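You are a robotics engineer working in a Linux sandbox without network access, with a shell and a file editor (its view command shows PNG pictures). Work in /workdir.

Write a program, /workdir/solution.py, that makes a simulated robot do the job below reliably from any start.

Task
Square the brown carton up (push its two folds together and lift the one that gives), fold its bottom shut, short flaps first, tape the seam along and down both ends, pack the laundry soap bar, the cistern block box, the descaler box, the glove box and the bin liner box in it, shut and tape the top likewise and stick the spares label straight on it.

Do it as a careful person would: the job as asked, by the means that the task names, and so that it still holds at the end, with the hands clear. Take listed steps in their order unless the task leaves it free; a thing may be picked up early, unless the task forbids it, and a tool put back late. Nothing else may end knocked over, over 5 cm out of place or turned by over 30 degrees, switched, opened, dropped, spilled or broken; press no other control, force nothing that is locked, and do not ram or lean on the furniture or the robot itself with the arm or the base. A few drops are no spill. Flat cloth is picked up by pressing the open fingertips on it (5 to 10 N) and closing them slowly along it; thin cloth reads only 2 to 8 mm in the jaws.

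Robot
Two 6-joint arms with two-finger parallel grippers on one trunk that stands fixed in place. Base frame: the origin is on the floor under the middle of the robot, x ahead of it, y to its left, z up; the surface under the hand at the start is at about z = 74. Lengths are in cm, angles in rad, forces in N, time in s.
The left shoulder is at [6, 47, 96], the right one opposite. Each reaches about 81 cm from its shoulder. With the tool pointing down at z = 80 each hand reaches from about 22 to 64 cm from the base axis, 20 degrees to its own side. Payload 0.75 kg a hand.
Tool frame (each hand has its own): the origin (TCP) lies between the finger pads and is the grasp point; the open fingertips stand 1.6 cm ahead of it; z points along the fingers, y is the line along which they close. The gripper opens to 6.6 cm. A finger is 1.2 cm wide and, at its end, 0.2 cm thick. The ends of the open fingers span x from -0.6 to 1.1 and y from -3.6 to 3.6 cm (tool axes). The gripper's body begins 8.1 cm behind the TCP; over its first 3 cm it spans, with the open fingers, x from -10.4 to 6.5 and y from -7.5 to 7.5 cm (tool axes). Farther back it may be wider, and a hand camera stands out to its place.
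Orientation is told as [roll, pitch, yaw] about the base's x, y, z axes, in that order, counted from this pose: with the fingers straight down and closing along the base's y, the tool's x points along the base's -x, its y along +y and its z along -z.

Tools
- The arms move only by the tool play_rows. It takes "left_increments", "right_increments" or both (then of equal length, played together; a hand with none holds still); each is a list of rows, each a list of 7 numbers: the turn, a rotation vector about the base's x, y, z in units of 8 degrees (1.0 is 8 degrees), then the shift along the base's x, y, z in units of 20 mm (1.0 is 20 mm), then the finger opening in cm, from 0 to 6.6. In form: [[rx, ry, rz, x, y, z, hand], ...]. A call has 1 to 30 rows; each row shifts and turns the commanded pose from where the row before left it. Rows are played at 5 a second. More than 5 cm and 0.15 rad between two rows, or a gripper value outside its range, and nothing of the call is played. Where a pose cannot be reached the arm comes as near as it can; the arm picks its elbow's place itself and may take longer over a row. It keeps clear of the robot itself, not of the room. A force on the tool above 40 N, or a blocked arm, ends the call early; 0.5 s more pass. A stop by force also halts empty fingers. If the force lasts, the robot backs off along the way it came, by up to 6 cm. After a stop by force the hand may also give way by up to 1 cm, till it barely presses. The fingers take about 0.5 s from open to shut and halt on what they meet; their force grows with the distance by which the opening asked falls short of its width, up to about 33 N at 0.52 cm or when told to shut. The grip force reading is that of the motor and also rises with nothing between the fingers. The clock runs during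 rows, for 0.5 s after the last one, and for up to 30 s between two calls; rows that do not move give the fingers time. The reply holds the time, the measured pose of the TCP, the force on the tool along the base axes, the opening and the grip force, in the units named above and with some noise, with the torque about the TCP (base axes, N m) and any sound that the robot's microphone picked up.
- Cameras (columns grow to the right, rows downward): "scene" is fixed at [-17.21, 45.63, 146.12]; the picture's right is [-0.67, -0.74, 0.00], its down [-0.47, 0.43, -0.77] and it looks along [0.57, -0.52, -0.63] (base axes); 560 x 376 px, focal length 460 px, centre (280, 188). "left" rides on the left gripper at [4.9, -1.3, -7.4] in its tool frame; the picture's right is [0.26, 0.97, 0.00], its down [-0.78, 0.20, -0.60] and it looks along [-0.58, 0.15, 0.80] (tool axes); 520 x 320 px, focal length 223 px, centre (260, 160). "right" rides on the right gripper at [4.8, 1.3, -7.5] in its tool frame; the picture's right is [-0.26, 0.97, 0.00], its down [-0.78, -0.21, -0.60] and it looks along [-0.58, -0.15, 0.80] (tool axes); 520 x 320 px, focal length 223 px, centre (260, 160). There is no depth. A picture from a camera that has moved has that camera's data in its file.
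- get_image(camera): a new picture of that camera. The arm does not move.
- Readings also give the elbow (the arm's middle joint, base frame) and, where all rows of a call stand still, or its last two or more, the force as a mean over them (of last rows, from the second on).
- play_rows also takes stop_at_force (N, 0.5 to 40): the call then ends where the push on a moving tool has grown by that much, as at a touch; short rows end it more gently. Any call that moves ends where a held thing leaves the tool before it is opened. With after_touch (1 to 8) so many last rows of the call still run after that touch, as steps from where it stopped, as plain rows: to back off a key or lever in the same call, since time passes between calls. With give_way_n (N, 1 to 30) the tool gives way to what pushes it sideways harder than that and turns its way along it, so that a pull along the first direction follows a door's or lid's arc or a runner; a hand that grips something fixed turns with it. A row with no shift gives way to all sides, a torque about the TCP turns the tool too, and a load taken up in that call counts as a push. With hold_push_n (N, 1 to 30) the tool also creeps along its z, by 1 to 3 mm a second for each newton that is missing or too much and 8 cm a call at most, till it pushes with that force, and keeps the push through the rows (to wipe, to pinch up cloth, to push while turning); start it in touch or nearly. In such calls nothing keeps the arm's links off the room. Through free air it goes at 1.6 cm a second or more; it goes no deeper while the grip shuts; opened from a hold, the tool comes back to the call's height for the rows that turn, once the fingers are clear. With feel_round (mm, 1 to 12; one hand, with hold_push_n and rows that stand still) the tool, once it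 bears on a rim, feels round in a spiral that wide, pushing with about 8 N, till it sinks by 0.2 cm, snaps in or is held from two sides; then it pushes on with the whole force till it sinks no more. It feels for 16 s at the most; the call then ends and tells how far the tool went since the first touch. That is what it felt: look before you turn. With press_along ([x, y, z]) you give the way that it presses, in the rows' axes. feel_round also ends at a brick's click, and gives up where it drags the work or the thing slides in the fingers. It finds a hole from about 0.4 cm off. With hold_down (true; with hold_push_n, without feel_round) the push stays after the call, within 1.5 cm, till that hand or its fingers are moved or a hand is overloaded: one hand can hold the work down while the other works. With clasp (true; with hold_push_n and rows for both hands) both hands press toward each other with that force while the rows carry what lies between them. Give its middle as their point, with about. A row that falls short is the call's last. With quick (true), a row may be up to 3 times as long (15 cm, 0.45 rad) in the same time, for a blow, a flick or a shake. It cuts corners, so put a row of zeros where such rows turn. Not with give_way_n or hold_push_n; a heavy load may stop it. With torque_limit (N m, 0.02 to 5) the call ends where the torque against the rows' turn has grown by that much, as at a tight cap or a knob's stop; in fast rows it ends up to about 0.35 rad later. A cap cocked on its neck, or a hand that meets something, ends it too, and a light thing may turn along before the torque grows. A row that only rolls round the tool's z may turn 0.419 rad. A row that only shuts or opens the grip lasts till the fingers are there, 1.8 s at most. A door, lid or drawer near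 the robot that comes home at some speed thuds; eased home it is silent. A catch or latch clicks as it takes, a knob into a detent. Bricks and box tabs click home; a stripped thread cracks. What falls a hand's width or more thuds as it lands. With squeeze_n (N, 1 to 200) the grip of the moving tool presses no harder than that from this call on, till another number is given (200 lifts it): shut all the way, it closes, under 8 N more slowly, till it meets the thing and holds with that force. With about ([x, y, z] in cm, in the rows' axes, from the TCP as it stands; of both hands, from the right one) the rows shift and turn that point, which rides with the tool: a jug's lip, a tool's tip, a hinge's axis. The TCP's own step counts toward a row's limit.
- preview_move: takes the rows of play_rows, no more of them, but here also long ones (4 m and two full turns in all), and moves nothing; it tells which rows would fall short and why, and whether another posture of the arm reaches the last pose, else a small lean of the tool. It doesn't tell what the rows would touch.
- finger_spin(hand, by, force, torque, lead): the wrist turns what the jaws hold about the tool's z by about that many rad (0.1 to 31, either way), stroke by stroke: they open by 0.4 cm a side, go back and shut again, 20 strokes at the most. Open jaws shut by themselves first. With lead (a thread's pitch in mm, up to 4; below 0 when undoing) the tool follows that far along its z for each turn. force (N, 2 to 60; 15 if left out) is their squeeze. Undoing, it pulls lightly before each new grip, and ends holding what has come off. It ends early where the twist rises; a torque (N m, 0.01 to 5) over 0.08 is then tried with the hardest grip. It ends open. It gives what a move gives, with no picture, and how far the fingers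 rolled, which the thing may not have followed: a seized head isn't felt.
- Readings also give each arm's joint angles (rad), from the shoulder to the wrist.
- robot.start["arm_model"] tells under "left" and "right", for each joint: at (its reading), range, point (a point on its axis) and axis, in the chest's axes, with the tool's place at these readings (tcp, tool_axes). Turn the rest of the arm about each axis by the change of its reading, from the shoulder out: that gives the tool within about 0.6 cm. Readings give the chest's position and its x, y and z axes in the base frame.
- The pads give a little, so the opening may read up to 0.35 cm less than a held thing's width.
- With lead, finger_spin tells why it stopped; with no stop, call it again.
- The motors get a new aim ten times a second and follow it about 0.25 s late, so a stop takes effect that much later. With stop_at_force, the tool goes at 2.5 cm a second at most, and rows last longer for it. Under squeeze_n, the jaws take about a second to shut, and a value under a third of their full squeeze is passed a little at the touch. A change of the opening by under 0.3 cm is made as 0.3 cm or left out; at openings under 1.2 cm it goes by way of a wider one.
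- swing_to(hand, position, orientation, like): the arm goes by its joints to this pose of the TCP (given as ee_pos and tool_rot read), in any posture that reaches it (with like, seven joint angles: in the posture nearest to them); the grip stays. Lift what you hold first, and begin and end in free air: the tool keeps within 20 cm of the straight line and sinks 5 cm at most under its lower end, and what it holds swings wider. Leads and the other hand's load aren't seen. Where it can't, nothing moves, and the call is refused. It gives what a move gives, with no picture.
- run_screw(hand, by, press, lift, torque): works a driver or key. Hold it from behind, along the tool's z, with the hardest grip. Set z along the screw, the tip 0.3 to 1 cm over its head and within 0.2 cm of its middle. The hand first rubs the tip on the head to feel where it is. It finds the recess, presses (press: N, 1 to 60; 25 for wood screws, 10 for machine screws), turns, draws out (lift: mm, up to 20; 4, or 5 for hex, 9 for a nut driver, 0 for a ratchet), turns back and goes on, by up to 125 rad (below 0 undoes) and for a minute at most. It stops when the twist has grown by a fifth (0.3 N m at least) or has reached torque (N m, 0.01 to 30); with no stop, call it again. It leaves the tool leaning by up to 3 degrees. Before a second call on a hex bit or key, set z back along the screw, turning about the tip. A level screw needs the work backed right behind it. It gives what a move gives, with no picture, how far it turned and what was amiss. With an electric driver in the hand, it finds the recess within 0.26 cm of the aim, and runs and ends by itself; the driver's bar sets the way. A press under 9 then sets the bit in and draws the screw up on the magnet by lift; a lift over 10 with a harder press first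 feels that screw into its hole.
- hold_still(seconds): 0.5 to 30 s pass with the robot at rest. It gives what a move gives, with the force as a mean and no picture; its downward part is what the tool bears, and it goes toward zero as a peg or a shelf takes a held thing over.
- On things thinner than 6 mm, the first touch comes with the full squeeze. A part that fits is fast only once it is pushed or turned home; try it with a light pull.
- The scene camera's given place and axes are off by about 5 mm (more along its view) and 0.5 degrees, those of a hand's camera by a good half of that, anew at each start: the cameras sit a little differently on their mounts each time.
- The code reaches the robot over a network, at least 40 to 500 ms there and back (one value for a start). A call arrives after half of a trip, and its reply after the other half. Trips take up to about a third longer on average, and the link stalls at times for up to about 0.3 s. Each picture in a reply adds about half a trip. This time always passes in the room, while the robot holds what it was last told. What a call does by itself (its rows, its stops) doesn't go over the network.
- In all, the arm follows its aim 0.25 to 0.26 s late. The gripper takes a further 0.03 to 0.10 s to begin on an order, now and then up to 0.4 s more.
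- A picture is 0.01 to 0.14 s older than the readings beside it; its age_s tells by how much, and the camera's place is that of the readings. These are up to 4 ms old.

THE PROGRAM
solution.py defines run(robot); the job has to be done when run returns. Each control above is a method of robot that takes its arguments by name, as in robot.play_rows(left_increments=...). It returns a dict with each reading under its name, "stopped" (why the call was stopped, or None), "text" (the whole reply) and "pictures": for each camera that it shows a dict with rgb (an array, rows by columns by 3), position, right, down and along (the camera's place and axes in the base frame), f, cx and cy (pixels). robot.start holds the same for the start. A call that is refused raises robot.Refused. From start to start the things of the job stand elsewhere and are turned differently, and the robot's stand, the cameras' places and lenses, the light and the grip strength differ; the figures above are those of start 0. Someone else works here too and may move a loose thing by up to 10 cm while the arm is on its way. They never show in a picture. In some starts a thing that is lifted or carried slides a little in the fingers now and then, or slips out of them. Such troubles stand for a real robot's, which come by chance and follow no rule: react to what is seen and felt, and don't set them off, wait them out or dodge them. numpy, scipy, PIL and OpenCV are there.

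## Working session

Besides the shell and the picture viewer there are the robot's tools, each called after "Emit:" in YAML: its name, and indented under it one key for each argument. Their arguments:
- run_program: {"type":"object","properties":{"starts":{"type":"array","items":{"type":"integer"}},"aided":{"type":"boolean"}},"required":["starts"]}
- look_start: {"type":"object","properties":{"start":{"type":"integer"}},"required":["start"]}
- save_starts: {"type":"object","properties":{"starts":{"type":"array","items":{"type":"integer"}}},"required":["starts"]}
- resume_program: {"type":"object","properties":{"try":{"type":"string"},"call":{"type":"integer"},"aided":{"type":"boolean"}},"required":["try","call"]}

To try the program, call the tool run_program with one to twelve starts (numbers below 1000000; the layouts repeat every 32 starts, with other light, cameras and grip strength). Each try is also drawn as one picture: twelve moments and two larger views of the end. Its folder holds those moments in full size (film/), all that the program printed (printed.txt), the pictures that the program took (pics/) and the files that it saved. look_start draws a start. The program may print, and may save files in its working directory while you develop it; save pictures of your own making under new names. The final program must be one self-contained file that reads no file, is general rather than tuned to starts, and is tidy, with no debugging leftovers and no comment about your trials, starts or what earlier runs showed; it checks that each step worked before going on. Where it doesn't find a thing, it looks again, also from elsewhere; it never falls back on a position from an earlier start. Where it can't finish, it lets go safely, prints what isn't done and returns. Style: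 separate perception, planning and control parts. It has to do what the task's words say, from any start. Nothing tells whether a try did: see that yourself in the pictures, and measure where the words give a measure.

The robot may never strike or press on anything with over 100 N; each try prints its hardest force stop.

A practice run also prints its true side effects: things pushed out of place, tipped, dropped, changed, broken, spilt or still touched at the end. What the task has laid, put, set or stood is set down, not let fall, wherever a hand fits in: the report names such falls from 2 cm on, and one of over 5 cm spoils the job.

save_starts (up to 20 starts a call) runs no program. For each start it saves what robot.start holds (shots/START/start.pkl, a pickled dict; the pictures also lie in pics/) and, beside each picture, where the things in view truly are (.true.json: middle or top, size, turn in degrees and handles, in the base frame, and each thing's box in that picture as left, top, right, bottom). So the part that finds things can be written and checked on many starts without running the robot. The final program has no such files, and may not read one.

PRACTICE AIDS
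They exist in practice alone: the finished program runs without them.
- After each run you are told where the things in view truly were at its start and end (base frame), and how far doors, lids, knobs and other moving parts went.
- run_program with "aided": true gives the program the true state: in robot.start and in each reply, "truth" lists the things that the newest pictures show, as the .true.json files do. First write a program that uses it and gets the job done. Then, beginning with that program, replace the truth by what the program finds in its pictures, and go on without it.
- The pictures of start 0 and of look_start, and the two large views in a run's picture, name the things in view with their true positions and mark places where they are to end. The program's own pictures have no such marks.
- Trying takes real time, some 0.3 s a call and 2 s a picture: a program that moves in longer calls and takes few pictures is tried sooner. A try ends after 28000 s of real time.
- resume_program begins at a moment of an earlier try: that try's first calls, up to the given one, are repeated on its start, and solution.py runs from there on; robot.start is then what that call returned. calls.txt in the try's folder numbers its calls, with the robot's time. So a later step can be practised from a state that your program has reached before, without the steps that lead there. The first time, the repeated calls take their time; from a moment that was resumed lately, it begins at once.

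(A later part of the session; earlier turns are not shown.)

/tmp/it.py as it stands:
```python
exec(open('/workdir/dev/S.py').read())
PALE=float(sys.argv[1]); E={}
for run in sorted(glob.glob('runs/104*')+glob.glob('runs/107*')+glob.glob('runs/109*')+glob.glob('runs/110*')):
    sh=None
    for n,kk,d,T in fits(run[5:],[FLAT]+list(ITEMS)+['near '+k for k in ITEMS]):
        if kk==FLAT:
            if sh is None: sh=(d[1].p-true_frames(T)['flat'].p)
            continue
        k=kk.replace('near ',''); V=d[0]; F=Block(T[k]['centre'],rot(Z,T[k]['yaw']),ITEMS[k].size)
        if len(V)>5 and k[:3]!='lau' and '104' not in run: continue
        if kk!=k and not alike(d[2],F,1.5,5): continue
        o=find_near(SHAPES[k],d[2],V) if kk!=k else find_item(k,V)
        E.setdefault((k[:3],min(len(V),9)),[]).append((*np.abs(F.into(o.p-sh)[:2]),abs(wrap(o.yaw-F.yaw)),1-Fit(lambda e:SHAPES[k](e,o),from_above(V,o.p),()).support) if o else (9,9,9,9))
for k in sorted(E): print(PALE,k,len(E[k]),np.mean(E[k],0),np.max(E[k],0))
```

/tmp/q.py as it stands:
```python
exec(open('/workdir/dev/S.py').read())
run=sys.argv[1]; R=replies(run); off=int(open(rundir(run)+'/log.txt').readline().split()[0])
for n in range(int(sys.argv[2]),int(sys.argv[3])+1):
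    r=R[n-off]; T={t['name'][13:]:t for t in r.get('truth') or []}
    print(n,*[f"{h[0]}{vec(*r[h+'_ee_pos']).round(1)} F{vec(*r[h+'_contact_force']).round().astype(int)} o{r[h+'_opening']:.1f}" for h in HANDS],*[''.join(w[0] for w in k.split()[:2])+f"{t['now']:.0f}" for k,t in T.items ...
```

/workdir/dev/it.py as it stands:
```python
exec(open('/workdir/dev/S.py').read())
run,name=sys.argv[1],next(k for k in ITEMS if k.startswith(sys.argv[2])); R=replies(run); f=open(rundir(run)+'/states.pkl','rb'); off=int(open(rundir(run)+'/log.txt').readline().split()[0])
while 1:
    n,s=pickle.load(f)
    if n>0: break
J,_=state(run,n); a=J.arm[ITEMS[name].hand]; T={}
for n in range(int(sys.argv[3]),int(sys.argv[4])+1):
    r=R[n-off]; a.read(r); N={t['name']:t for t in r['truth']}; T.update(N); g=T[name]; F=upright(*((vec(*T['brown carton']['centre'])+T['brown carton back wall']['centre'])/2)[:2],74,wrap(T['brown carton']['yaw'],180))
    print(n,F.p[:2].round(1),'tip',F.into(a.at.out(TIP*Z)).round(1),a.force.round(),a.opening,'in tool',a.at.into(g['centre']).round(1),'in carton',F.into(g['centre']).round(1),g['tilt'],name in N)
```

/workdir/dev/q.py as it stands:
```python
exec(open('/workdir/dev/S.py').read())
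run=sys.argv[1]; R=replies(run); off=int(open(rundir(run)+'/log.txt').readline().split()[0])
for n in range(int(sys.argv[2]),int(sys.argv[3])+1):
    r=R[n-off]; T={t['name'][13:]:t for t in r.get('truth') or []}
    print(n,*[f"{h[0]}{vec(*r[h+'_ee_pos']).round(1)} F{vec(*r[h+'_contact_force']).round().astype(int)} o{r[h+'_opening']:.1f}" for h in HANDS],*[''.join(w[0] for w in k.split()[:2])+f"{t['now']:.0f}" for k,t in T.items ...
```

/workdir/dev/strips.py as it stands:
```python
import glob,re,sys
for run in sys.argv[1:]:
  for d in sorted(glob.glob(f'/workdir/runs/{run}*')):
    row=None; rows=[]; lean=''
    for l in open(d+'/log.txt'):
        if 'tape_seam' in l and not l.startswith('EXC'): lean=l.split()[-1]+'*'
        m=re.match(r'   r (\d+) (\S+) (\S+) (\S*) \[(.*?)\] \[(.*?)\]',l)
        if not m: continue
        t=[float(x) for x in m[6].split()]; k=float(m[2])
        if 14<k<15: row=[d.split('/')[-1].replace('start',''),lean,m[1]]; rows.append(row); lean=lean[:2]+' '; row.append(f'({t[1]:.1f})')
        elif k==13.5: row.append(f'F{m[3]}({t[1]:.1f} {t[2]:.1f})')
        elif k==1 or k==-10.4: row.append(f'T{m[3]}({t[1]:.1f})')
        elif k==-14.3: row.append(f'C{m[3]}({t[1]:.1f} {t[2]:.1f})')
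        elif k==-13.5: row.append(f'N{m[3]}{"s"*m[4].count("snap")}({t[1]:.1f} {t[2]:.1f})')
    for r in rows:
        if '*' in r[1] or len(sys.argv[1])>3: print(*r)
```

```bash
cd /workdir; dev/s 148 | cut -c1-220; python3 dev/strips.py 148 | cut -c1-200
```

```text
== 148_start76 771 1972.6
52/S1 ! 65 ['stopped in row 5 (left hand): the held thing left the tool']
 Trying again: a move ended early (stopped in row 5 (left hand): the held thing left the tool).
340/S9 ! 364 ['stopped in row 5 (left hand): the held thing left the tool']
 Trying again: a move ended early (stopped in row 5 (left hand): the held thing left the tool).
445/S11 g 465 descale e(5.5 3.1 -1) -> None
765/S20 DONE
== 148_start77 390 1068.0
321/S9 g 341 laundry e(8.1 -1.0 -0) -> None
 ! 350 ["stopped in row 4 (left hand): changed by as much as was asked"]
 ! 361 ["stopped in row 4 (left hand): changed by as much as was asked"]
 ! 372 ["stopped in row 4 (left hand): changed by as much as was asked"]
 ! 383 ["stopped in row 4 (left hand): changed by as much as was asked"]
 EXC Failure('the fingers do not get round the laundry soap bar') [('pack', 2026), ('put_in', 2018), ('pick', 1975), ('approach', 1956)]
== 148_start78 731 1832.2
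662/S18 ! 678 ['left hand out of reach, approached as far as the arm can: row 14 (row 14: joint 6 at its end (1 is at the shoulder); short by 0.3 cm and 0.052 rad)']
717/S20 DONE
== 148_start79 694 1814.4
633/S18 ! 649 ['left hand out of reach, approached as far as the arm can: row 12 (row 12: joint 6 at its end (1 is at the shoulder); short by 0.5 cm and 0.105 rad)']
688/S20 DONE
== 148_start80 812 2016.5
433/S11 ! 458 ['stopped in row 5 (left hand): the held thing left the tool']
 Trying again: a move ended early (stopped in row 5 (left hand): the held thing left the tool).
552/S13 ! 574 ["stopped in row 2 (right hand): changed by as much as was asked"]
643/S16 h 697 (([-0.3,  0. ,  1.1]), 4)
 h 700 (([-0.3,  0. ,  1.3]), 5)
 h 716 (([0.1, 0. , 1.3]), 4)
724/S17 h 732 (([0. , 0. , 1.1]), 6)
806/S20 DONE
== 148_start81 869 2302.3
198/S5 h 267 (([0.9, 0. , 0.5]), -7)
286/S6 h 295 (([1.3, 0. , 0.3]), 0)
417/S11 ! 442 ['stopped in row 5 (left hand): the held thing left the tool']
 Trying again: a move ended early (stopped in row 5 (left hand): the held thing left the tool).
618/S16 h 690 (([1.1, 0. , 0.9]), 0)
 h 704 (([2.3, 0. , 1.1]), -3)
 h 711 (([2.7, 0. , 1.3]), -5)
 Trying again: the tape gun has slid in the fingers.
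 h 720 (([2.8, 0. , 0.9]), -2)
778/S17 h 786 (([1. , 0. , 0.2]), -2)
863/S20 DONE
== 148_start82 809 2490.5
184/S5 h 264 (([0.8, 0. , 0.6]), 3)
337/S9 none 355 laundry soap bar 3
 none 383 laundry soap bar 3
 none 408 laundry soap bar 11
 none 413 laundry soap bar 3
803/S20 DONE
== 148_start83 730 1900.4
284/S6 h 293 (([1.3, 0. , 0.2]), -2)
560/S16 h 632 (([1.1, 0. , 0.4]), -2)
640/S17 h 648 (([1.1, 0. , 0. ]), 0)
668/S18 ! 685 ['left hand out of reach, approached as far as the arm can: row 13 (row 13: joint 6 at its end (1 is at the shoulder); short by 0.4 cm and 0.105 rad)']
724/S20 DONE
== 148_start84 725 2059.2
711/S20 DONE
== 148_start85 719 1919.0
713/S20 DONE
== 148_start86 712 1879.1
698/S20 DONE
== 148_start87 757 1903.3
215/S5 h 287 (([0.9, 0. , 0.7]), 3)
586/S16 h 647 (([0.5, 0. , 0.9]), -3)
 h 658 (([0.6, 0. , 1. ]), -3)
666/S17 h 674 (([0.8, 0. , 0.6]), 3)
695/S18 ! 712 ['left hand out of reach, approached as far as the arm can: row 11 (row 11: joint 4 at its end (1 is at the shoulder); short by 0.3 cm and 0.052 rad)']
 h 721 (([-1.3,  0. ,  0.4]), 1)
751/S20 DONE
148_76 78* 248 (0.1) F3(0.2 -0.5) T4(1.0) T5(1.4) C0(0.5 -0.8) N2(1.2 -4.5)
148_76 66* 659 (0.4) F3(0.6 -0.4) T4(0.3) T6(0.9) C0(0.7 -0.5) N3(-0.3 -4.0)
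148_77 78* 233 (0.6) F3(0.1 0.6) T4(0.3) T6(0.5) C0(-0.4 -0.6) N2(0.2 -4.6)
148_78 78* 238 (0.1) F2(-0.3 0.0) T5(-0.4) T5(-0.2) C0(-1.0 -0.6) N2(-0.6 -5.6)
148_78 66* 609 (-0.2) F2(0.4 -0.2) T4(-0.5) T6(-0.4) C0(-1.0 -0.4) N2(-1.4 -4.1)
148_79 78* 226 (-0.0) F3(0.6 -0.4) T4(0.2) T6(0.6) C0(-0.5 -0.8) N3(1.1 -4.3)
148_79 66* 583 (0.2) F3(0.7 -0.6) T4(0.7) T5(0.9) C1(0.7 -0.7) N3(1.1 -3.9)
148_80 78* 278 (0.7) F3(0.1 -0.2) T4(1.2) T6(1.7) C0(1.0 -0.9) N2(1.2 -4.2)
148_80 66* 702 (0.5) F3(0.1 -0.7) T4(0.5) T5(1.0) C1(0.3 -1.2) N3(0.8 -4.1)
148_81 78* 264 (-0.7) F2(-1.0 -0.6) T3(-0.6) T5(-0.0) C0(-0.4 -1.1) N2(0.2 -6.4)
148_81 66* 676 (0.0) F2(0.0 -0.1) T4(0.3) T6(0.5) C0(0.4 -1.0) N0ss(-0.2 -5.4)
148_81 66* 757 (0.8) F3(0.6 -0.4) T4(-1.1) T6(-0.5) C0(-0.7 -0.4) N2(0.3 -4.8)
148_82 78* 250 (0.5) F3(-0.1 -0.2) T4(-0.2) T6(-0.3) C0(-0.8 -0.5) N2(-0.0 -4.5)
148_82 66* 698 (-0.4) F3(0.2 -0.9) T4(-0.3) T6(0.1) C0(0.0 -0.5) N3(0.9 -3.4)
148_83 78* 261 (-0.3) F3(-0.2 -0.3) T4(0.5) T5(0.8) C0(0.4 -0.7) N2(-0.2 -5.2)
148_83 66* 618 (0.1) F3(0.1 -0.3) T4(0.6) T6(0.6) C0(0.2 -0.8) N3(-1.0 -3.9)
148_84 78* 233 (-0.0) F3(0.4 -0.9) T4(-0.5) T6(-0.3) C0(-0.9 -0.6) N2(0.9 -4.7)
148_84 66* 605 (-0.6) F3(0.4 -0.4) T4(0.0) T6(0.3) C0(-0.1 -0.3) N3(0.1 -3.7)
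148_85 78* 241 (-0.7) F3(-0.4 -0.7) T6(-0.2) T5(0.1) C0(-0.9 -0.7) N2(0.0 -4.5)
148_85 66* 608 (0.2) F3(0.6 -0.6) T4(0.1) T6(0.7) C0(0.1 -0.6) N3(0.4 -3.8)
148_86 78* 236 (0.0) F3(0.0 0.4) T3(1.1) T6(1.5) C0(0.6 -0.7) N3(0.8 -4.3)
148_86 66* 593 (1.0) F3(1.6 -0.1) T4(0.9) T6(1.5) C0(1.1 -0.1) N3(0.1 -3.8)
148_87 78* 273 (-0.2) F3(-0.7 -0.4) T4(0.4) T6(0.5) C0(-0.3 -0.8) N2(0.1 -5.2)
148_87 66* 644 (-0.0) F3(-0.3 -0.2) T4(0.6) T5(1.1) C0(0.8 -0.4) N2s(0.2 -4.8)
```

```bash
cd /workdir && sed -n '/^321 STEP/,$p' runs/148_start77/log.txt | cut -c1-200 | head -70; grep -n "def pick" -A62 src/f_job.py | head -120
```

```text
321 STEP 9
321 pack laundry
   c 333 5 (36.0 -4.7 -4) sh2 [0 0 3 5] e[-0.2  0.3 -0. ] y-4.0 bb90 fb90 lb90 rb90 lw88
   g 341 laundry e(8.1 -1.0 -0) -> None
  ! 350 ["stopped in row 4 (left hand): the force on the tool changed by as much as was asked; the commanded pose now lies on the row's line, as far along as the tool got"]
  ! 361 ["stopped in row 4 (left hand): the force on the tool changed by as much as was asked; the commanded pose now lies on the row's line, as far along as the tool got"]
  ! 372 ["stopped in row 4 (left hand): the force on the tool changed by as much as was asked; the commanded pose now lies on the row's line, as far along as the tool got"]
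  ! 383 ["stopped in row 4 (left hand): the force on the tool changed by as much as was asked; the commanded pose now lies on the row's line, as far along as the tool got"]
EXC Failure('the fingers do not get round the laundry soap bar') [('run', 2564), ('attempt', 2382), ('g', 2474), ('g', 2474), ('pack', 2026), ('put_in', 2018), ('pick', 1975), ('approach', 1956)]
63:    def pick(self, name, grips, most=np.inf):
64-        """Lift a small box by the easiest of some grips, if it costs no more than `most`; gives that grip."""
65-        hand = ITEMS[name].hand
66-        arm = self.arm[hand]
67-
68-        def grip_for(block):
69-            grip, _, cost = plan_grip(self.world, name, block, grips)
70-            if cost > most:
71-                raise Setback(f"the {name} is hemmed in")
72-            return grip
73-        item, chosen = self.approach(name, hand, lambda block, grip: [item_reach(block, *grip)], grip_for)
74-        if np.abs(self.body.grip(hand, 0, squeeze_n=14) - item.size[1:]).min() > 0.5:
75-            raise Setback(f"the {name} is not between the fingers")
76-        arm.bear(arm.at.into(item.surface()))
77-        self.put_back[hand] = partial(self.set_down, name, item, chosen)
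78-        self.body.nudge(hand, 7 * Z)
79-        return chosen
80-
81-    def set_down(self, name, spot, grip):
82-        hand, path = ITEMS[name].hand, [shifted(pose, 0.1 * Z, 0) for pose in item_reach(spot, *grip)]
83-        self.body.travel(hand, descent(path[-1], 7), [name])
84-        self.body.move(hand, path[-1])
85-        self.release(hand, OPEN)
86-        self.world.things[name] = spot
87-        self.body.move(hand, path[0]._replace(grip=OPEN))
88-
89-    def park(self, name, ways=(), depth=0):
90-        """Set a small box aside, off some ways and so that it can be gripped for packing."""
91-        hand = ITEMS[name].hand
92-        grip, way, _ = plan_grip(self.world, name, self.world.things[name], ANY_GRIP)
93-        for other in way.blocked_by(self.world) if depth < 1 else ():
94-            self.park(other, [way, *ways], depth + 1)
95-        self.body.rest(OTHER[hand])
96-        grip = self.pick(name, ANY_GRIP)
97-        self.set_down(name, plan_parking(self.world, name, grip, [*ways, *self.reserved]), grip)
98-        self.world.things[name] = self.eyes.glance(name, hand) or self.eyes.find(name, hand)
99-
100-    def make_room(self, *ways):
101-        """Take the small boxes off some ways; True if any was on them."""
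102-        blocking = [(name, way) for way in ways for name in way.blocked_by(self.world)]
103-        for name, way in blocking:
104-            if name in way.blocked_by(self.world):
105-                self.park(name, ways)
106-        return bool(blocking)
107-
108-    def put_in(self, name):
109-        hand = ITEMS[name].hand
110-        self.eyes.watch()
111-        self.shift_carton(self.places["packing"])
112-        paths = packing_paths(footing(self.world.things[CARTON]), name)
113-        self.body.rest(OTHER[hand])
114-        if plan_grip(self.world, name, self.eyes.find(name, hand), packing_grips(name))[2] > EASY:
115-            self.park(name)
116-        self.pick(name, packing_grips(name), EASY)
117-        self.body.travel(hand, sum(paths.values(), []), [name])
118-        self.body.follow({hand: paths["in"] + paths["down"]})
119-        self.release(hand, paths["out"][0].grip)
120-        self.body.follow({hand: paths["out"]})
121-
122-    def pack(self, name):
123-        if not self.eyes.sees_packed(name):
124-            self.put_in(name)
125-            if not self.eyes.sees_packed(name):
```

```bash
cd /workdir && sed -n 1,135p src/f_job.py
```

```text
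# ======================================================================
# The job
# ======================================================================

# Tape that is being stuck down is heard to rip off the roll, once in about 2.5 cm.
LEAST_RIPS = {"far end": 2, "far half": 3, "near half": 4, "corner": 0, "near end": 1}


class Job:
    """The steps of the job, each made of looking, planning, moving and checking."""

    def __init__(self, robot):
        self.world = World()
        self.body = Body(robot, self.world)
        self.eyes, self.arm = Eyes(self.body, self.world), self.body.arm
        self.reserved, self.places, self.gun_held = [], {}, GUN_IN_TOOL
        self.put_back = {}

    def steps(self):
        return [("look the table over", self.look_over),
                ("square the carton up", self.square_up),
                ("stand it on end", self.stand_up),
                *self.shutting("bottom", 140, 78),
                ("tip it over", self.tip_over),
                ("set it upright", self.set_upright),
                *((f"pack the {name}", partial(self.pack, name)) for name in ITEMS),
                *self.shutting("top", 130, 66),
                ("stick the label on", self.stick_label),
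                ("see that the label is straight", self.inspect),
                ("leave the tape gun as it lay", self.turn_gun_back)]

    def look_over(self):
        self.eyes.survey()
        self.places = carton_places(self.world)
        self.reserved = [gun_way(self.world.things[GUN]), work_way(*self.places.values())]
        self.places[GUN] = self.world.things[GUN]

    def approach(self, name, hand, paths, choose=lambda frame: None):
        """Put the open fingers round a thing, looking at it before and after the last stretch: it may be moved meanwhile.

        paths(frame, choose(frame)) are that stretch and the path that is to follow. Gives the frame and the choice.
        """
        for _ in range(5):
            choice = choose(self.world.things[name])
            self.body.travel(hand, sum(paths(self.world.things[name], choice), []))
            if found := self.eyes.glance(name, hand):
                self.world.things[name], path = found, paths(found, choice)[0]
                if self.body.follow({hand: path}, stop_at_force=16) and self.eyes.glance(name, hand):
                    return found, choice
                self.body.move(hand, path[0])
            self.eyes.find(name, hand)
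        raise Failure(f"the fingers do not get round the {name}")

    def release(self, hand, opening):
        self.body.grip(hand, opening, squeeze_n=200)
        self.arm[hand].bear()
        self.put_back.pop(hand, None)

    # The small boxes

    def pick(self, name, grips, most=np.inf):
        """Lift a small box by the easiest of some grips, if it costs no more than `most`; gives that grip."""
        hand = ITEMS[name].hand
        arm = self.arm[hand]

        def grip_for(block):
            grip, _, cost = plan_grip(self.world, name, block, grips)
            if cost > most:
                raise Setback(f"the {name} is hemmed in")
            return grip
        item, chosen = self.approach(name, hand, lambda block, grip: [item_reach(block, *grip)], grip_for)
        if np.abs(self.body.grip(hand, 0, squeeze_n=14) - item.size[1:]).min() > 0.5:
            raise Setback(f"the {name} is not between the fingers")
        arm.bear(arm.at.into(item.surface()))
        self.put_back[hand] = partial(self.set_down, name, item, chosen)
        self.body.nudge(hand, 7 * Z)
        return chosen

    def set_down(self, name, spot, grip):
        hand, path = ITEMS[name].hand, [shifted(pose, 0.1 * Z, 0) for pose in item_reach(spot, *grip)]
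        self.body.travel(hand, descent(path[-1], 7), [name])
        self.body.move(hand, path[-1])
        self.release(hand, OPEN)
        self.world.things[name] = spot
        self.body.move(hand, path[0]._replace(grip=OPEN))

    def park(self, name, ways=(), depth=0):
        """Set a small box aside, off some ways and so that it can be gripped for packing."""
        hand = ITEMS[name].hand
        grip, way, _ = plan_grip(self.world, name, self.world.things[name], ANY_GRIP)
        for other in way.blocked_by(self.world) if depth < 1 else ():
            self.park(other, [way, *ways], depth + 1)
        self.body.rest(OTHER[hand])
        grip = self.pick(name, ANY_GRIP)
        self.set_down(name, plan_parking(self.world, name, grip, [*ways, *self.reserved]), grip)
        self.world.things[name] = self.eyes.glance(name, hand) or self.eyes.find(name, hand)

    def make_room(self, *ways):
        """Take the small boxes off some ways; True if any was on them."""
        blocking = [(name, way) for way in ways for name in way.blocked_by(self.world)]
        for name, way in blocking:
            if name in way.blocked_by(self.world):
                self.park(name, ways)
        return bool(blocking)

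    def put_in(self, name):
        hand = ITEMS[name].hand
        self.eyes.watch()
        self.shift_carton(self.places["packing"])
        paths = packing_paths(footing(self.world.things[CARTON]), name)
        self.body.rest(OTHER[hand])
        if plan_grip(self.world, name, self.eyes.find(name, hand), packing_grips(name))[2] > EASY:
            self.park(name)
        self.pick(name, packing_grips(name), EASY)
        self.body.travel(hand, sum(paths.values(), []), [name])
        self.body.follow({hand: paths["in"] + paths["down"]})
        self.release(hand, paths["out"][0].grip)
        self.body.follow({hand: paths["out"]})

    def pack(self, name):
        if not self.eyes.sees_packed(name):
            self.put_in(name)
            if not self.eyes.sees_packed(name):
                raise Setback(f"the {name} is not in the carton")
        del self.world.things[name]

    # Erecting and moving the carton

    def slide_flat(self, goal):
        """One stroke of the fingertips on the flat carton."""
        paths = sliding_paths(self.world.things[FLAT], goal)
        for hand in reversed(paths):
            self.body.travel(hand, descent(paths[hand][0], 6) + paths[hand])
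```

```bash
cd /workdir && cat src/e_control.py
```

```text
# ======================================================================
# Control
# ======================================================================

class Arm:
    """One arm: where it is meant to be, where it is read to be, and what it was told.

    The joints trail their aim by their friction and sag under their weight, so the
    aim is put ahead of the wanted pose by as much.
    """

    def __init__(self, hand, reading, calibration):
        self.hand, self.calibration = hand, calibration
        self.bear()
        self.slack, self.push = np.zeros(6), np.zeros(3)
        self.read(reading)
        self.grip = self.opening if reading[hand + "_grip_force"] < 3 else 0.0
        self.restart()
        self.aim = self.aim_for(self.q)

    def bear(self, load=None, weight=0.0, contact=np.zeros(3)):
        """Note what the hand holds: its points and the one that it pushes with, in the tool's frame, and its weight."""
        self.load, self.weight, self.contact = load, weight, contact

    def read(self, reading):
        self.opening, self.force = reading[self.hand + "_opening"], vec(*reading[self.hand + "_contact_force"])
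        R = Rotation.from_euler("xyz", reading[self.hand + "_tool_rot"]).as_matrix() @ DOWN
        self.read_pose = Frame(reading[self.hand + "_ee_pos"], R)
        self.q_read = np.delete(reading[self.hand + "_joint angles"], 2)
        self.at = self.calibration.on_arm(self.hand, self.q_read, self.read_pose)

    @property
    def want(self):
        return Pose(*forward(self.hand, self.q)[:2], self.grip, self.push)

    @property
    def give(self):
        """How far something holds the tool off its wanted place."""
        return self.at.p - self.want.p

    @property
    def lowest_tip(self):
        return min(self.at.out([(0, side * self.opening / 2, TIP) for side in (1, -1)]), key=lambda p: p[2])

    def aim_for(self, q):
        p, R, points, axes = forward(self.hand, q)
        sag = GRAVITY_SAG * np.cross(axes, p - points)[:, 2]
        torque = np.cross(axes, p + R @ self.contact - points) @ self.push
        if self.weight:
            torque += np.cross(axes, p + R @ self.load.mean(0) - points)[:, 2] * self.weight
        ahead = FRICTION_LAG * self.slack + sag + torque / STIFFNESS
        p, R = forward(self.hand, q + ahead - self.calibration.offset[self.hand])[:2]
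        return Frame(p - self.calibration.foot[self.hand], R)

    def row_to(self, q, grip, push=np.zeros(3)):
        self.push = push
        self.slack = np.clip(self.slack + (q - self.q) / np.radians(0.1), -1, 1)
        aim = self.aim_for(q)
        turn, shift = to_rotvec(aim.R @ self.aim.R.T), aim.p - self.aim.p
        part = 1 / max(1, np.linalg.norm(turn) / 0.148, np.linalg.norm(shift) / 4.9)
        self.aim = Frame(self.aim.p + part * shift, from_rotvec(part * turn) @ self.aim.R)
        self.q, self.grip = q, float(np.clip(grip, 0, OPEN))
        return [*(np.degrees(part * turn) / 8).tolist(), *(part * shift / 2).tolist(), self.grip]

    def learn_offset(self):
        """In free air, what is left of the error is an error in the recorded aim."""
        twist = to_rotvec(self.at.R @ self.want.R.T)
        gain = 1.0 if np.linalg.norm(self.give) > 0.4 else 0.6
        self.aim = Frame(self.aim.p + gain * self.give, from_rotvec(gain * twist) @ self.aim.R)

    def learn_height(self):
        self.aim = Frame(self.aim.p + 0.8 * self.give * Z, self.aim.R)

    def restart(self):
        """Take the place where the arm has stopped as the wanted one."""
        q = self.q_read + self.calibration.offset[self.hand]
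        self.q, self.aim = (track(self.hand, [self.at], q) or [q])[0], self.read_pose


class Body:
    """Both arms, moved along paths of poses."""

    def __init__(self, robot, world):
        self.robot, self.world, self.calibration = robot, world, Calibration()
        self.arm = {hand: Arm(hand, robot.start, self.calibration) for hand in HANDS}
        self.reply, self.heard = robot.start, ""

    def adopt(self, calibration):
        self.calibration = calibration
        for arm in self.arm.values():
            arm.calibration, aim = calibration, arm.aim
            arm.read(self.reply)
            arm.restart()
            arm.aim = aim

    def picture(self, camera):
        picture = self.robot.get_image(camera=camera)["pictures"][camera]
        return self.calibration.correct(View(camera, picture, self.arm[camera].q_read if camera in HANDS else None))

    def take(self, reply):
        self.reply = reply
        self.heard += str(reply.get("heard") or "")
        for arm in self.arm.values():
            arm.read(reply)

    def play(self, runs, free=False, **options):
        """Play runs of (joint angles, grip) by hand; True if all of it was played."""
        length = max(len(run) for run in runs.values())
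        calls = int(np.ceil(length / 30))
        for part in np.array_split(np.arange(length), calls):
            rows = {hand + "_increments": [self.arm[hand].row_to(*run[min(k, len(run) - 1)]) for k in part]
                    for hand, run in runs.items()}
            self.take(self.robot.play_rows(**rows, **options))
            if self.reply["stopped"] or "out of reach" in self.reply["text"]:
                for hand in HANDS if self.reply["stopped"] else runs:
                    self.arm[hand].restart()
                return False
        for hand in runs:
            if free:
                self.arm[hand].learn_offset()
            elif "hold_push_n" in options:
                self.arm[hand].restart()
        return True

    def follow(self, paths, **options):
        """Follow a path of poses with each named hand, at the same time."""
        runs, lead_in = {}, {hand: line(self.arm[hand].want, path[0]) for hand, path in paths.items()}
        longest = max(map(len, lead_in.values()))
        for hand, path in paths.items():
            path = lead_in[hand] + lead_in[hand][-1:] * (longest - len(lead_in[hand])) + path[1:]
            joints = track(hand, path, self.arm[hand].q)
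            if joints is None:
                raise Setback(f"the {hand} arm cannot follow its path")
            runs[hand] = [(q, pose.grip, pose.push) for q, pose in zip(joints, path)]
        played = self.play(runs, **options)
        if not played and "stop_at_force" not in options:
            raise Setback(f"a move ended early ({self.reply['stopped'] or 'out of reach'})")
        return played

    def move(self, hand, pose, step=1.5, **options):
        return self.follow({hand: line(self.arm[hand].want, pose, step)}, **options)

    def settle(self, hand):
        """In free air, bring the tool to its wanted place."""
        arm = self.arm[hand]
        if np.linalg.norm(arm.give) > 3:
            raise Setback(f"the {hand} arm is held up on its way")
        arm.learn_offset()
        self.grip(hand, arm.grip)

    def nudge(self, hand, by):
        arm = self.arm[hand]
        path = line(arm.want, shifted(arm.want, by))
        joints = loose_track(hand, [pose.p for pose in path], arm.q)
        self.play({hand: [(q, pose.grip, pose.push) for q, pose in zip(joints, path)]})
        if self.reply["stopped"]:
            raise Setback(f"a move ended early ({self.reply['stopped']})")

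    def grip(self, hand, opening, **options):
        self.play({hand: [(self.arm[hand].q, opening, self.arm[hand].push)] * (8 if options else 3)}, **options)
        return self.arm[hand].opening

    def feel(self, hand, lowest):
        """Lower the fingertips bit by bit until they touch; gives their height."""
        arm, free = self.arm[hand], self.arm[hand].force[2]
        while arm.force[2] < free + 7 and arm.lowest_tip[2] - arm.give[2] > lowest:
            self.nudge(hand, -0.2 * Z)
        return arm.lowest_tip[2]

    def feel_table(self, hand):
        """A fingertip that rests on the table tells the arm's own height best."""
        error = TABLE - self.feel(hand, TABLE - 1.2)
        if abs(error) > 0.6:
            raise Setback(f"the {hand} hand does not feel the table")
        self.calibration.foot[hand] += error * Z
        self.arm[hand].read(self.reply)

    def wait(self, seconds):
        self.take(self.robot.hold_still(seconds=seconds))

    def room(self, hand, grip, ignore):
        other = self.arm[OTHER[hand]]
        balls = body_balls(other.hand, other.q, other.grip, other.load)
        return Room(hand, self.world.obstacles(ignore), balls, grip, self.arm[hand].load)

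    def swing(self, hand, q):
        arm = self.arm[hand]
        aim = arm.aim_for(q)
        try:
            self.take(self.robot.swing_to(hand=hand, position=aim.p.tolist(), like=np.insert(q, 2, 0).tolist(),
                                          orientation=Rotation.from_matrix(aim.R @ DOWN).as_euler("xyz").tolist()))
        except self.robot.Refused:
            return False
        if self.reply["stopped"]:
            arm.restart()
            raise Setback(f"a swing ended early ({self.reply['stopped']})")
        arm.q, arm.aim = q, aim
        return True

    def drive(self, hand, stops, grip):
        """Go through joint-space stops. Rows cannot tell how a straight wrist is to bend, so a swing takes it past."""
        run = [q for a, b in zip([self.arm[hand].q, *stops], stops) for q in joint_steps(hand, a, b)]
        while run:
            first, past = straight_stretch(run)
            if first and not self.play({hand: [(q, grip) for q in run[:first]]}):
                return False
            if first == len(run):
                break
            landed = next((k for k in range(past, len(run))[:7:2] if self.swing(hand, run[k])), None)
            if landed is None or landed == len(run) - 1:
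                return self.play({hand: [(q, grip) for q in run[landed or first:]]})
            run = run[landed:]
        return True

    def travel(self, hand, path, ignore=(), like=None):
        """Go through free air to the beginning of a path, in a posture fit for all of it and like some other."""
        arm, grip = self.arm[hand], path[0].grip
        room = self.room(hand, grip, ignore)
        for _ in range(3):
            near = arm.q if like is None else like
            goals = sorted(entries(hand, path), key=lambda q: np.abs(q - near).sum() + 3 * (q[4] * near[4] < 0))
            route = next(filter(None, (room.route(arm.q, goal) for goal in goals if room.clearance(goal) > 0)), None)
            if route is None:
                raise Failure(f"the {hand} arm finds no way to where it has to go")
            if self.drive(hand, route[1:], grip) and np.linalg.norm(arm.give) < 3:
                arm.learn_offset()
                if np.abs(arm.q_read - arm.q).max() < 0.5:
                    return
            if self.reply["stopped"]:
                break
            arm.restart()
        raise Setback(f"the {hand} arm is held up on its way")

    def rest(self, hand):
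        self.travel(hand, [Pose(vec(30, 0, 104) + 46 * SIDE[hand], DOWN, OPEN)])

    def can_reach(self, hand, pose):
        return any(self.room(hand, pose.grip, ()).clearance(q) > 2 for q in postures(hand, pose))


class Eyes:
    """Takes the cameras to where they see a thing, and keeps the world up to date."""

    FINDERS = {FLAT: find_flat, GUN: find_gun, LABEL: find_label, **{name: partial(find_item, name) for name in ITEMS}}
    SHIFTS = (0 * X, 4 * X + 2 * Z, 5 * Z - 3 * X)

    def __init__(self, body, world):
        self.body, self.world, self.white = body, world, {}

    def view(self, camera):
        view = self.body.picture(camera)
        return view.balance(self.white[camera]) if self.white else view

    def tour(self, hand, poses, most=None):
        """Views from those of the poses that the hand can reach."""
        views = []
        for pose in poses:
            if len(views) != most and self.body.can_reach(hand, pose):
                self.body.travel(hand, [pose])
                views.append(self.view(hand))
        return views

    def look_around(self, shift):
        views = []
        for hand in HANDS:
            self.body.rest(OTHER[hand])
            views += self.tour(hand, [shifted(pose, shift) for pose in survey_poses(hand)])
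        self.body.rest("right")
        return views + [self.view("scene")]

    def survey(self):
        """Calibrate the arms and cameras on pictures from all around, and find everything in them."""
        views, missing = [], ["table"]
        for shift in self.SHIFTS:
            views += self.look_around(shift)
            try:
                calibration, spots = calibrate(views)
            except Setback:
                continue
            self.body.adopt(calibration)
            views = [calibration.correct(view) for view in views]
            self.white = {name: table_colour([view for view in views if view.name == name]) for name in (*HANDS, "scene")}
            views = [view.balance(self.white[view.name]) for view in views]
            found = {LEAFLET: find_leaflet(spots), **{name: find(views) for name, find in self.FINDERS.items()}}
            missing = [name for name in found if found[name] is None]
            if not missing:
                self.world.things, self.world.table = {FEEDER: found[LABEL], **found}, find_table(views)
                return
        raise Failure(f"the {missing[0]} is not to be seen")

    def glance(self, name, hand):
        """Where a thing is, if the hand's camera sees it from here about where it was."""
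        return find_near(SHAPES[name], self.world.things[name], [self.view(hand)])

    def look_for(self, name, hand, poses, most=None):
        found = self.FINDERS[name](self.tour(hand, poses, most) + [self.view("scene")])
        if found and self.world.on_table([found.p], -5):
            self.world.things[name] = found
        return self.world.things[name] is found

    def find(self, name, hand):
        """Look down on a thing. If it is not where it was, search the hand's half of the table first."""
        for shift in self.SHIFTS + self.SHIFTS[:2]:
            place = self.world.things[name].p
            if not self.look_for(name, hand, overhead_poses(hand, place + shift), 2):
                self.look_for(name, hand, [shifted(pose, shift) for pose in survey_poses(hand)])
            elif np.linalg.norm(self.world.things[name].p - place) < 11:
                return self.world.things[name]
        raise Failure(f"the {name} is not to be seen")

    def find_flat(self):
        """Which way round the flat carton lies is hard to tell from a few views, so it is taken to be as before."""
        before = self.world.things[FLAT]
        self.body.rest("left")
        found = self.find(FLAT, "right")
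        self.world.things[FLAT] = upright(*found.p, before.yaw + wrap(found.yaw - before.yaw, 180))
        return self.world.things[FLAT]

    def sees_packed(self, name):
        carton = self.world.things[CARTON]
        self.body.rest("left")
        views = self.tour("right", look_in_poses(carton.rim), 1)
        return any(area_inside(carton, ITEMS[name].colour, view) > 10 for view in views)

    def watch(self, guess=None, *others, hands=HANDS):
        """Find the erected carton near where it is expected, or else standing in one of some other ways."""
        guess = self.world.things[CARTON] = guess or self.world.things[CARTON]
        views = []
        for shift in (0 * X, 6 * X - 4 * Z):
            for hand in hands[::-1]:
                views += self.tour(hand, [shifted(pose, shift) for pose in watch_poses(hand, guess.rim.p)], 2)
            views.append(self.view("scene"))
            if found := find_carton([guess, *others], [floor_ignored(view, self.world.near_edge) for view in views]):
                self.world.things[CARTON] = found
                return found
        raise Failure("the carton does not stand as it should")
```

```bash
cd /workdir && python3 dev/q.py 148_start77 338 364 | cut -c1-220; python3 dev/it.py 148_start77 laundry 330 390 | cut -c1-200 | head
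```

```text
338 l[51.2 26.4 90.4] F[-11   2   0] o6.6 r[ 29.9 -46.6 104.3] F[ 1  1 -4] o6.6 fb90 rb90 [67.6, 26.6, 77.7]
339 l[51.2 26.4 90.4] F[-11   2   0] o6.6 r[ 29.9 -46.6 104.3] F[ 1  1 -4] o6.6 fb90 rb90 [67.6, 26.6, 77.7]
340 l[45.2 20.1 84. ] F[ 7 -6 -3] o6.6 r[ 29.9 -46.6 104.3] F[ 1  0 -4] o6.6 fb90 rb90 lb90 bb90 [67.6, 26.6, 77.7]
341 l[45.2 20.1 84. ] F[ 7 -6 -3] o6.6 r[ 29.9 -46.6 104.3] F[ 1  0 -4] o6.6 fb90 rb90 lb90 bb90 lw88 [67.6, 26.6, 77.7]
342 l[46.6 18.7 90.9] F[-9  7 -1] o6.6 r[ 29.9 -46.6 104.3] F[ 1  1 -3] o6.6 fb90 rb90 lb90 lw88 [67.6, 26.6, 77.7]
343 l[46.6 18.7 90.9] F[-9  7 -1] o6.6 r[ 29.9 -46.6 104.3] F[ 1  1 -3] o6.6 fb90 rb90 lb90 lw88 [67.6, 26.6, 77.7]
344 l[51.2 26.3 90.5] F[-8  2  0] o6.6 r[ 29.9 -46.6 104.3] F[ 1  0 -2] o6.6 fb90 rb90 [67.6, 26.6, 77.7]
345 l[51.2 26.3 90.5] F[-8  2  0] o6.6 r[ 29.9 -46.6 104.3] F[ 1  0 -2] o6.6 fb90 rb90 [67.6, 26.6, 77.7]
346 l[51.2 26.3 90.5] F[-8  2  0] o6.6 r[ 29.9 -46.6 104.3] F[ 1  0 -2] o6.6 fb90 rb90 [67.6, 26.6, 77.7]
347 l[49.8 24.2 87.1] F[-12   5   0] o6.6 r[ 29.9 -46.6 104.3] F[ 2  0 -3] o6.6 fb90 rb90 lb90 [67.6, 26.6, 77.7]
348 l[48.2 22.7 84.2] F[-11   6   1] o6.6 r[ 29.9 -46.6 104.3] F[ 1  0 -4] o6.6 fb90 rb90 lb90 bb90 [67.6, 26.6, 77.7]
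349 l[48.2 22.7 84.2] F[-11   6   1] o6.6 r[ 29.9 -46.6 104.3] F[ 1  0 -4] o6.6 fb90 rb90 lb90 bb90 [67.6, 26.6, 77.7]
350 l[47.  22.3 81.3] F[-8  3 -1] o6.6 r[ 29.9 -46.6 104.3] F[0 0 0] o6.6 fb90 rb90 lb90 bb90 lw88 [67.6, 26.6, 77.7]
351 l[48.8 22.1 85.1] F[-11   5  -1] o6.6 r[ 29.9 -46.6 104.3] F[-1 -1  1] o6.6 fb90 rb90 lb90 bb90 [67.6, 26.6, 77.7]
352 l[44.2 20.1 88.5] F[12 -9 -2] o6.6 r[ 29.9 -46.6 104.3] F[0 1 0] o6.6 fb90 rb90 lb90 lw88 [67.6, 26.6, 77.7]
353 l[39.1 20.  91.7] F[ 8 -7 -1] o6.6 r[ 29.9 -46.6 104.3] F[0 0 1] o6.6 fb90 lw88 rb90 lb90 [67.6, 26.6, 77.7]
354 l[39.1 20.  91.7] F[ 8 -7 -1] o6.6 r[ 29.9 -46.6 104.3] F[0 0 1] o6.6 fb90 lw88 rb90 lb90 [67.6, 26.6, 77.7]
355 l[43.6 27.6 90.7] F[-9  2  0] o6.6 r[ 29.9 -46.6 104.3] F[0 0 1] o6.6 fb90 rb90 lb90 [67.6, 26.6, 77.7]
356 l[43.6 27.6 90.7] F[-9  2  0] o6.6 r[ 29.9 -46.6 104.3] F[0 0 1] o6.6 fb90 rb90 lb90 [67.6, 26.6, 77.7]
357 l[43.6 27.6 90.7] F[-9  2  0] o6.6 r[ 29.9 -46.6 104.3] F[0 0 1] o6.6 fb90 rb90 lb90 [67.6, 26.6, 77.7]
358 l[46.7 24.7 87.7] F[-11   3  -1] o6.6 r[ 29.9 -46.6 104.3] F[1 0 1] o6.6 fb90 rb90 lb90 [67.6, 26.6, 77.7]
359 l[48.  22.5 84.3] F[-13   6   0] o6.6 r[ 29.9 -46.6 104.3] F[0 0 1] o6.6 fb90 rb90 lb90 bb90 [67.6, 26.6, 77.7]
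360 l[48.  22.5 84.3] F[-13   6   0] o6.6 r[ 29.9 -46.6 104.3] F[0 0 1] o6.6 fb90 rb90 lb90 bb90 [67.6, 26.6, 77.7]
361 l[46.7 22.3 81.2] F[-8  4  1] o6.6 r[ 29.9 -46.6 104.3] F[0 0 1] o6.6 fb90 rb90 lb90 bb90 lw88 [67.6, 26.6, 77.7]
362 l[48.6 22.2 84.6] F[-9  4 -1] o6.6 r[ 29.9 -46.6 104.3] F[0 1 0] o6.6 fb90 rb90 lb90 bb90 [67.6, 26.6, 77.7]
363 l[44.1 20.2 88.2] F[ 8 -6 -2] o6.6 r[ 29.9 -46.6 104.3] F[ 0 -1  0] o6.6 fb90 rb90 lb90 lw88 [67.6, 26.6, 77.7]
364 l[39.1 20.1 91.4] F[ 7 -8 -1] o6.6 r[ 29.9 -46.6 104.3] F[0 1 0] o6.6 fb90 lw88 rb90 lb90 [67.6, 26.6, 77.7]
330 [36.2 -5. ] tip [ 7.1 24.3 30.6] [-13.   4.  -4.] 6.58 in tool [ 7.3 23.7 17.6] in carton [12.8 26.6  1.7] 0 True
331 [36.2 -5. ] tip [-8.1 23.5 31.2] [ 7. -4.  2.] 6.58 in tool [ 5.  28.3 23.7] in carton [12.8 26.6  1.7] 0 True
332 [36.2 -5. ] tip [-8.1 23.5 31.2] [ 7. -4.  2.] 6.58 in tool [ 5.  28.3 23.7] in carton [12.8 26.6  1.7] 0 True
333 [36.2 -5. ] tip [-8.1 23.5 31.2] [ 7. -4.  2.] 6.58 in tool [ 5.  28.3 23.7] in carton [12.8 26.6  1.7] 0 True
334 [36.2 -5. ] tip [-8.1 23.5 31.2] [ 7. -4.  2.] 6.58 in tool [ 4.9 28.3 23.7] in carton [12.8 26.6  1.7] 0 True
335 [36.2 -5. ] tip [ 8.7 24.9 15.2] [-8.  7. -1.] 6.58 in tool [-3.5  0.5 15.4] in carton [12.8 26.6  1.7] 0 True
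336 [36.2 -5. ] tip [ 8.7 24.9 15.2] [-8.  7. -1.] 6.58 in tool [-3.5  0.5 15.4] in carton [12.8 26.6  1.7] 0 True
337 [36.2 -5. ] tip [12.4 32.1 15.1] [-11.   2.  -0.] 6.58 in tool [-3.4  0.6 15.6] in carton [12.8 26.6  1.7] 0 True
338 [36.2 -5. ] tip [12.4 32.1 15.1] [-11.   2.  -0.] 6.58 in tool [-3.4  0.6 15.6] in carton [12.8 26.6  1.7] 0 True
339 [36.2 -5. ] tip [12.4 32.1 15.1] [-11.   2.  -0.] 6.58 in tool [-3.4  0.6 15.6] in carton [12.8 26.6  1.7] 0 True
```

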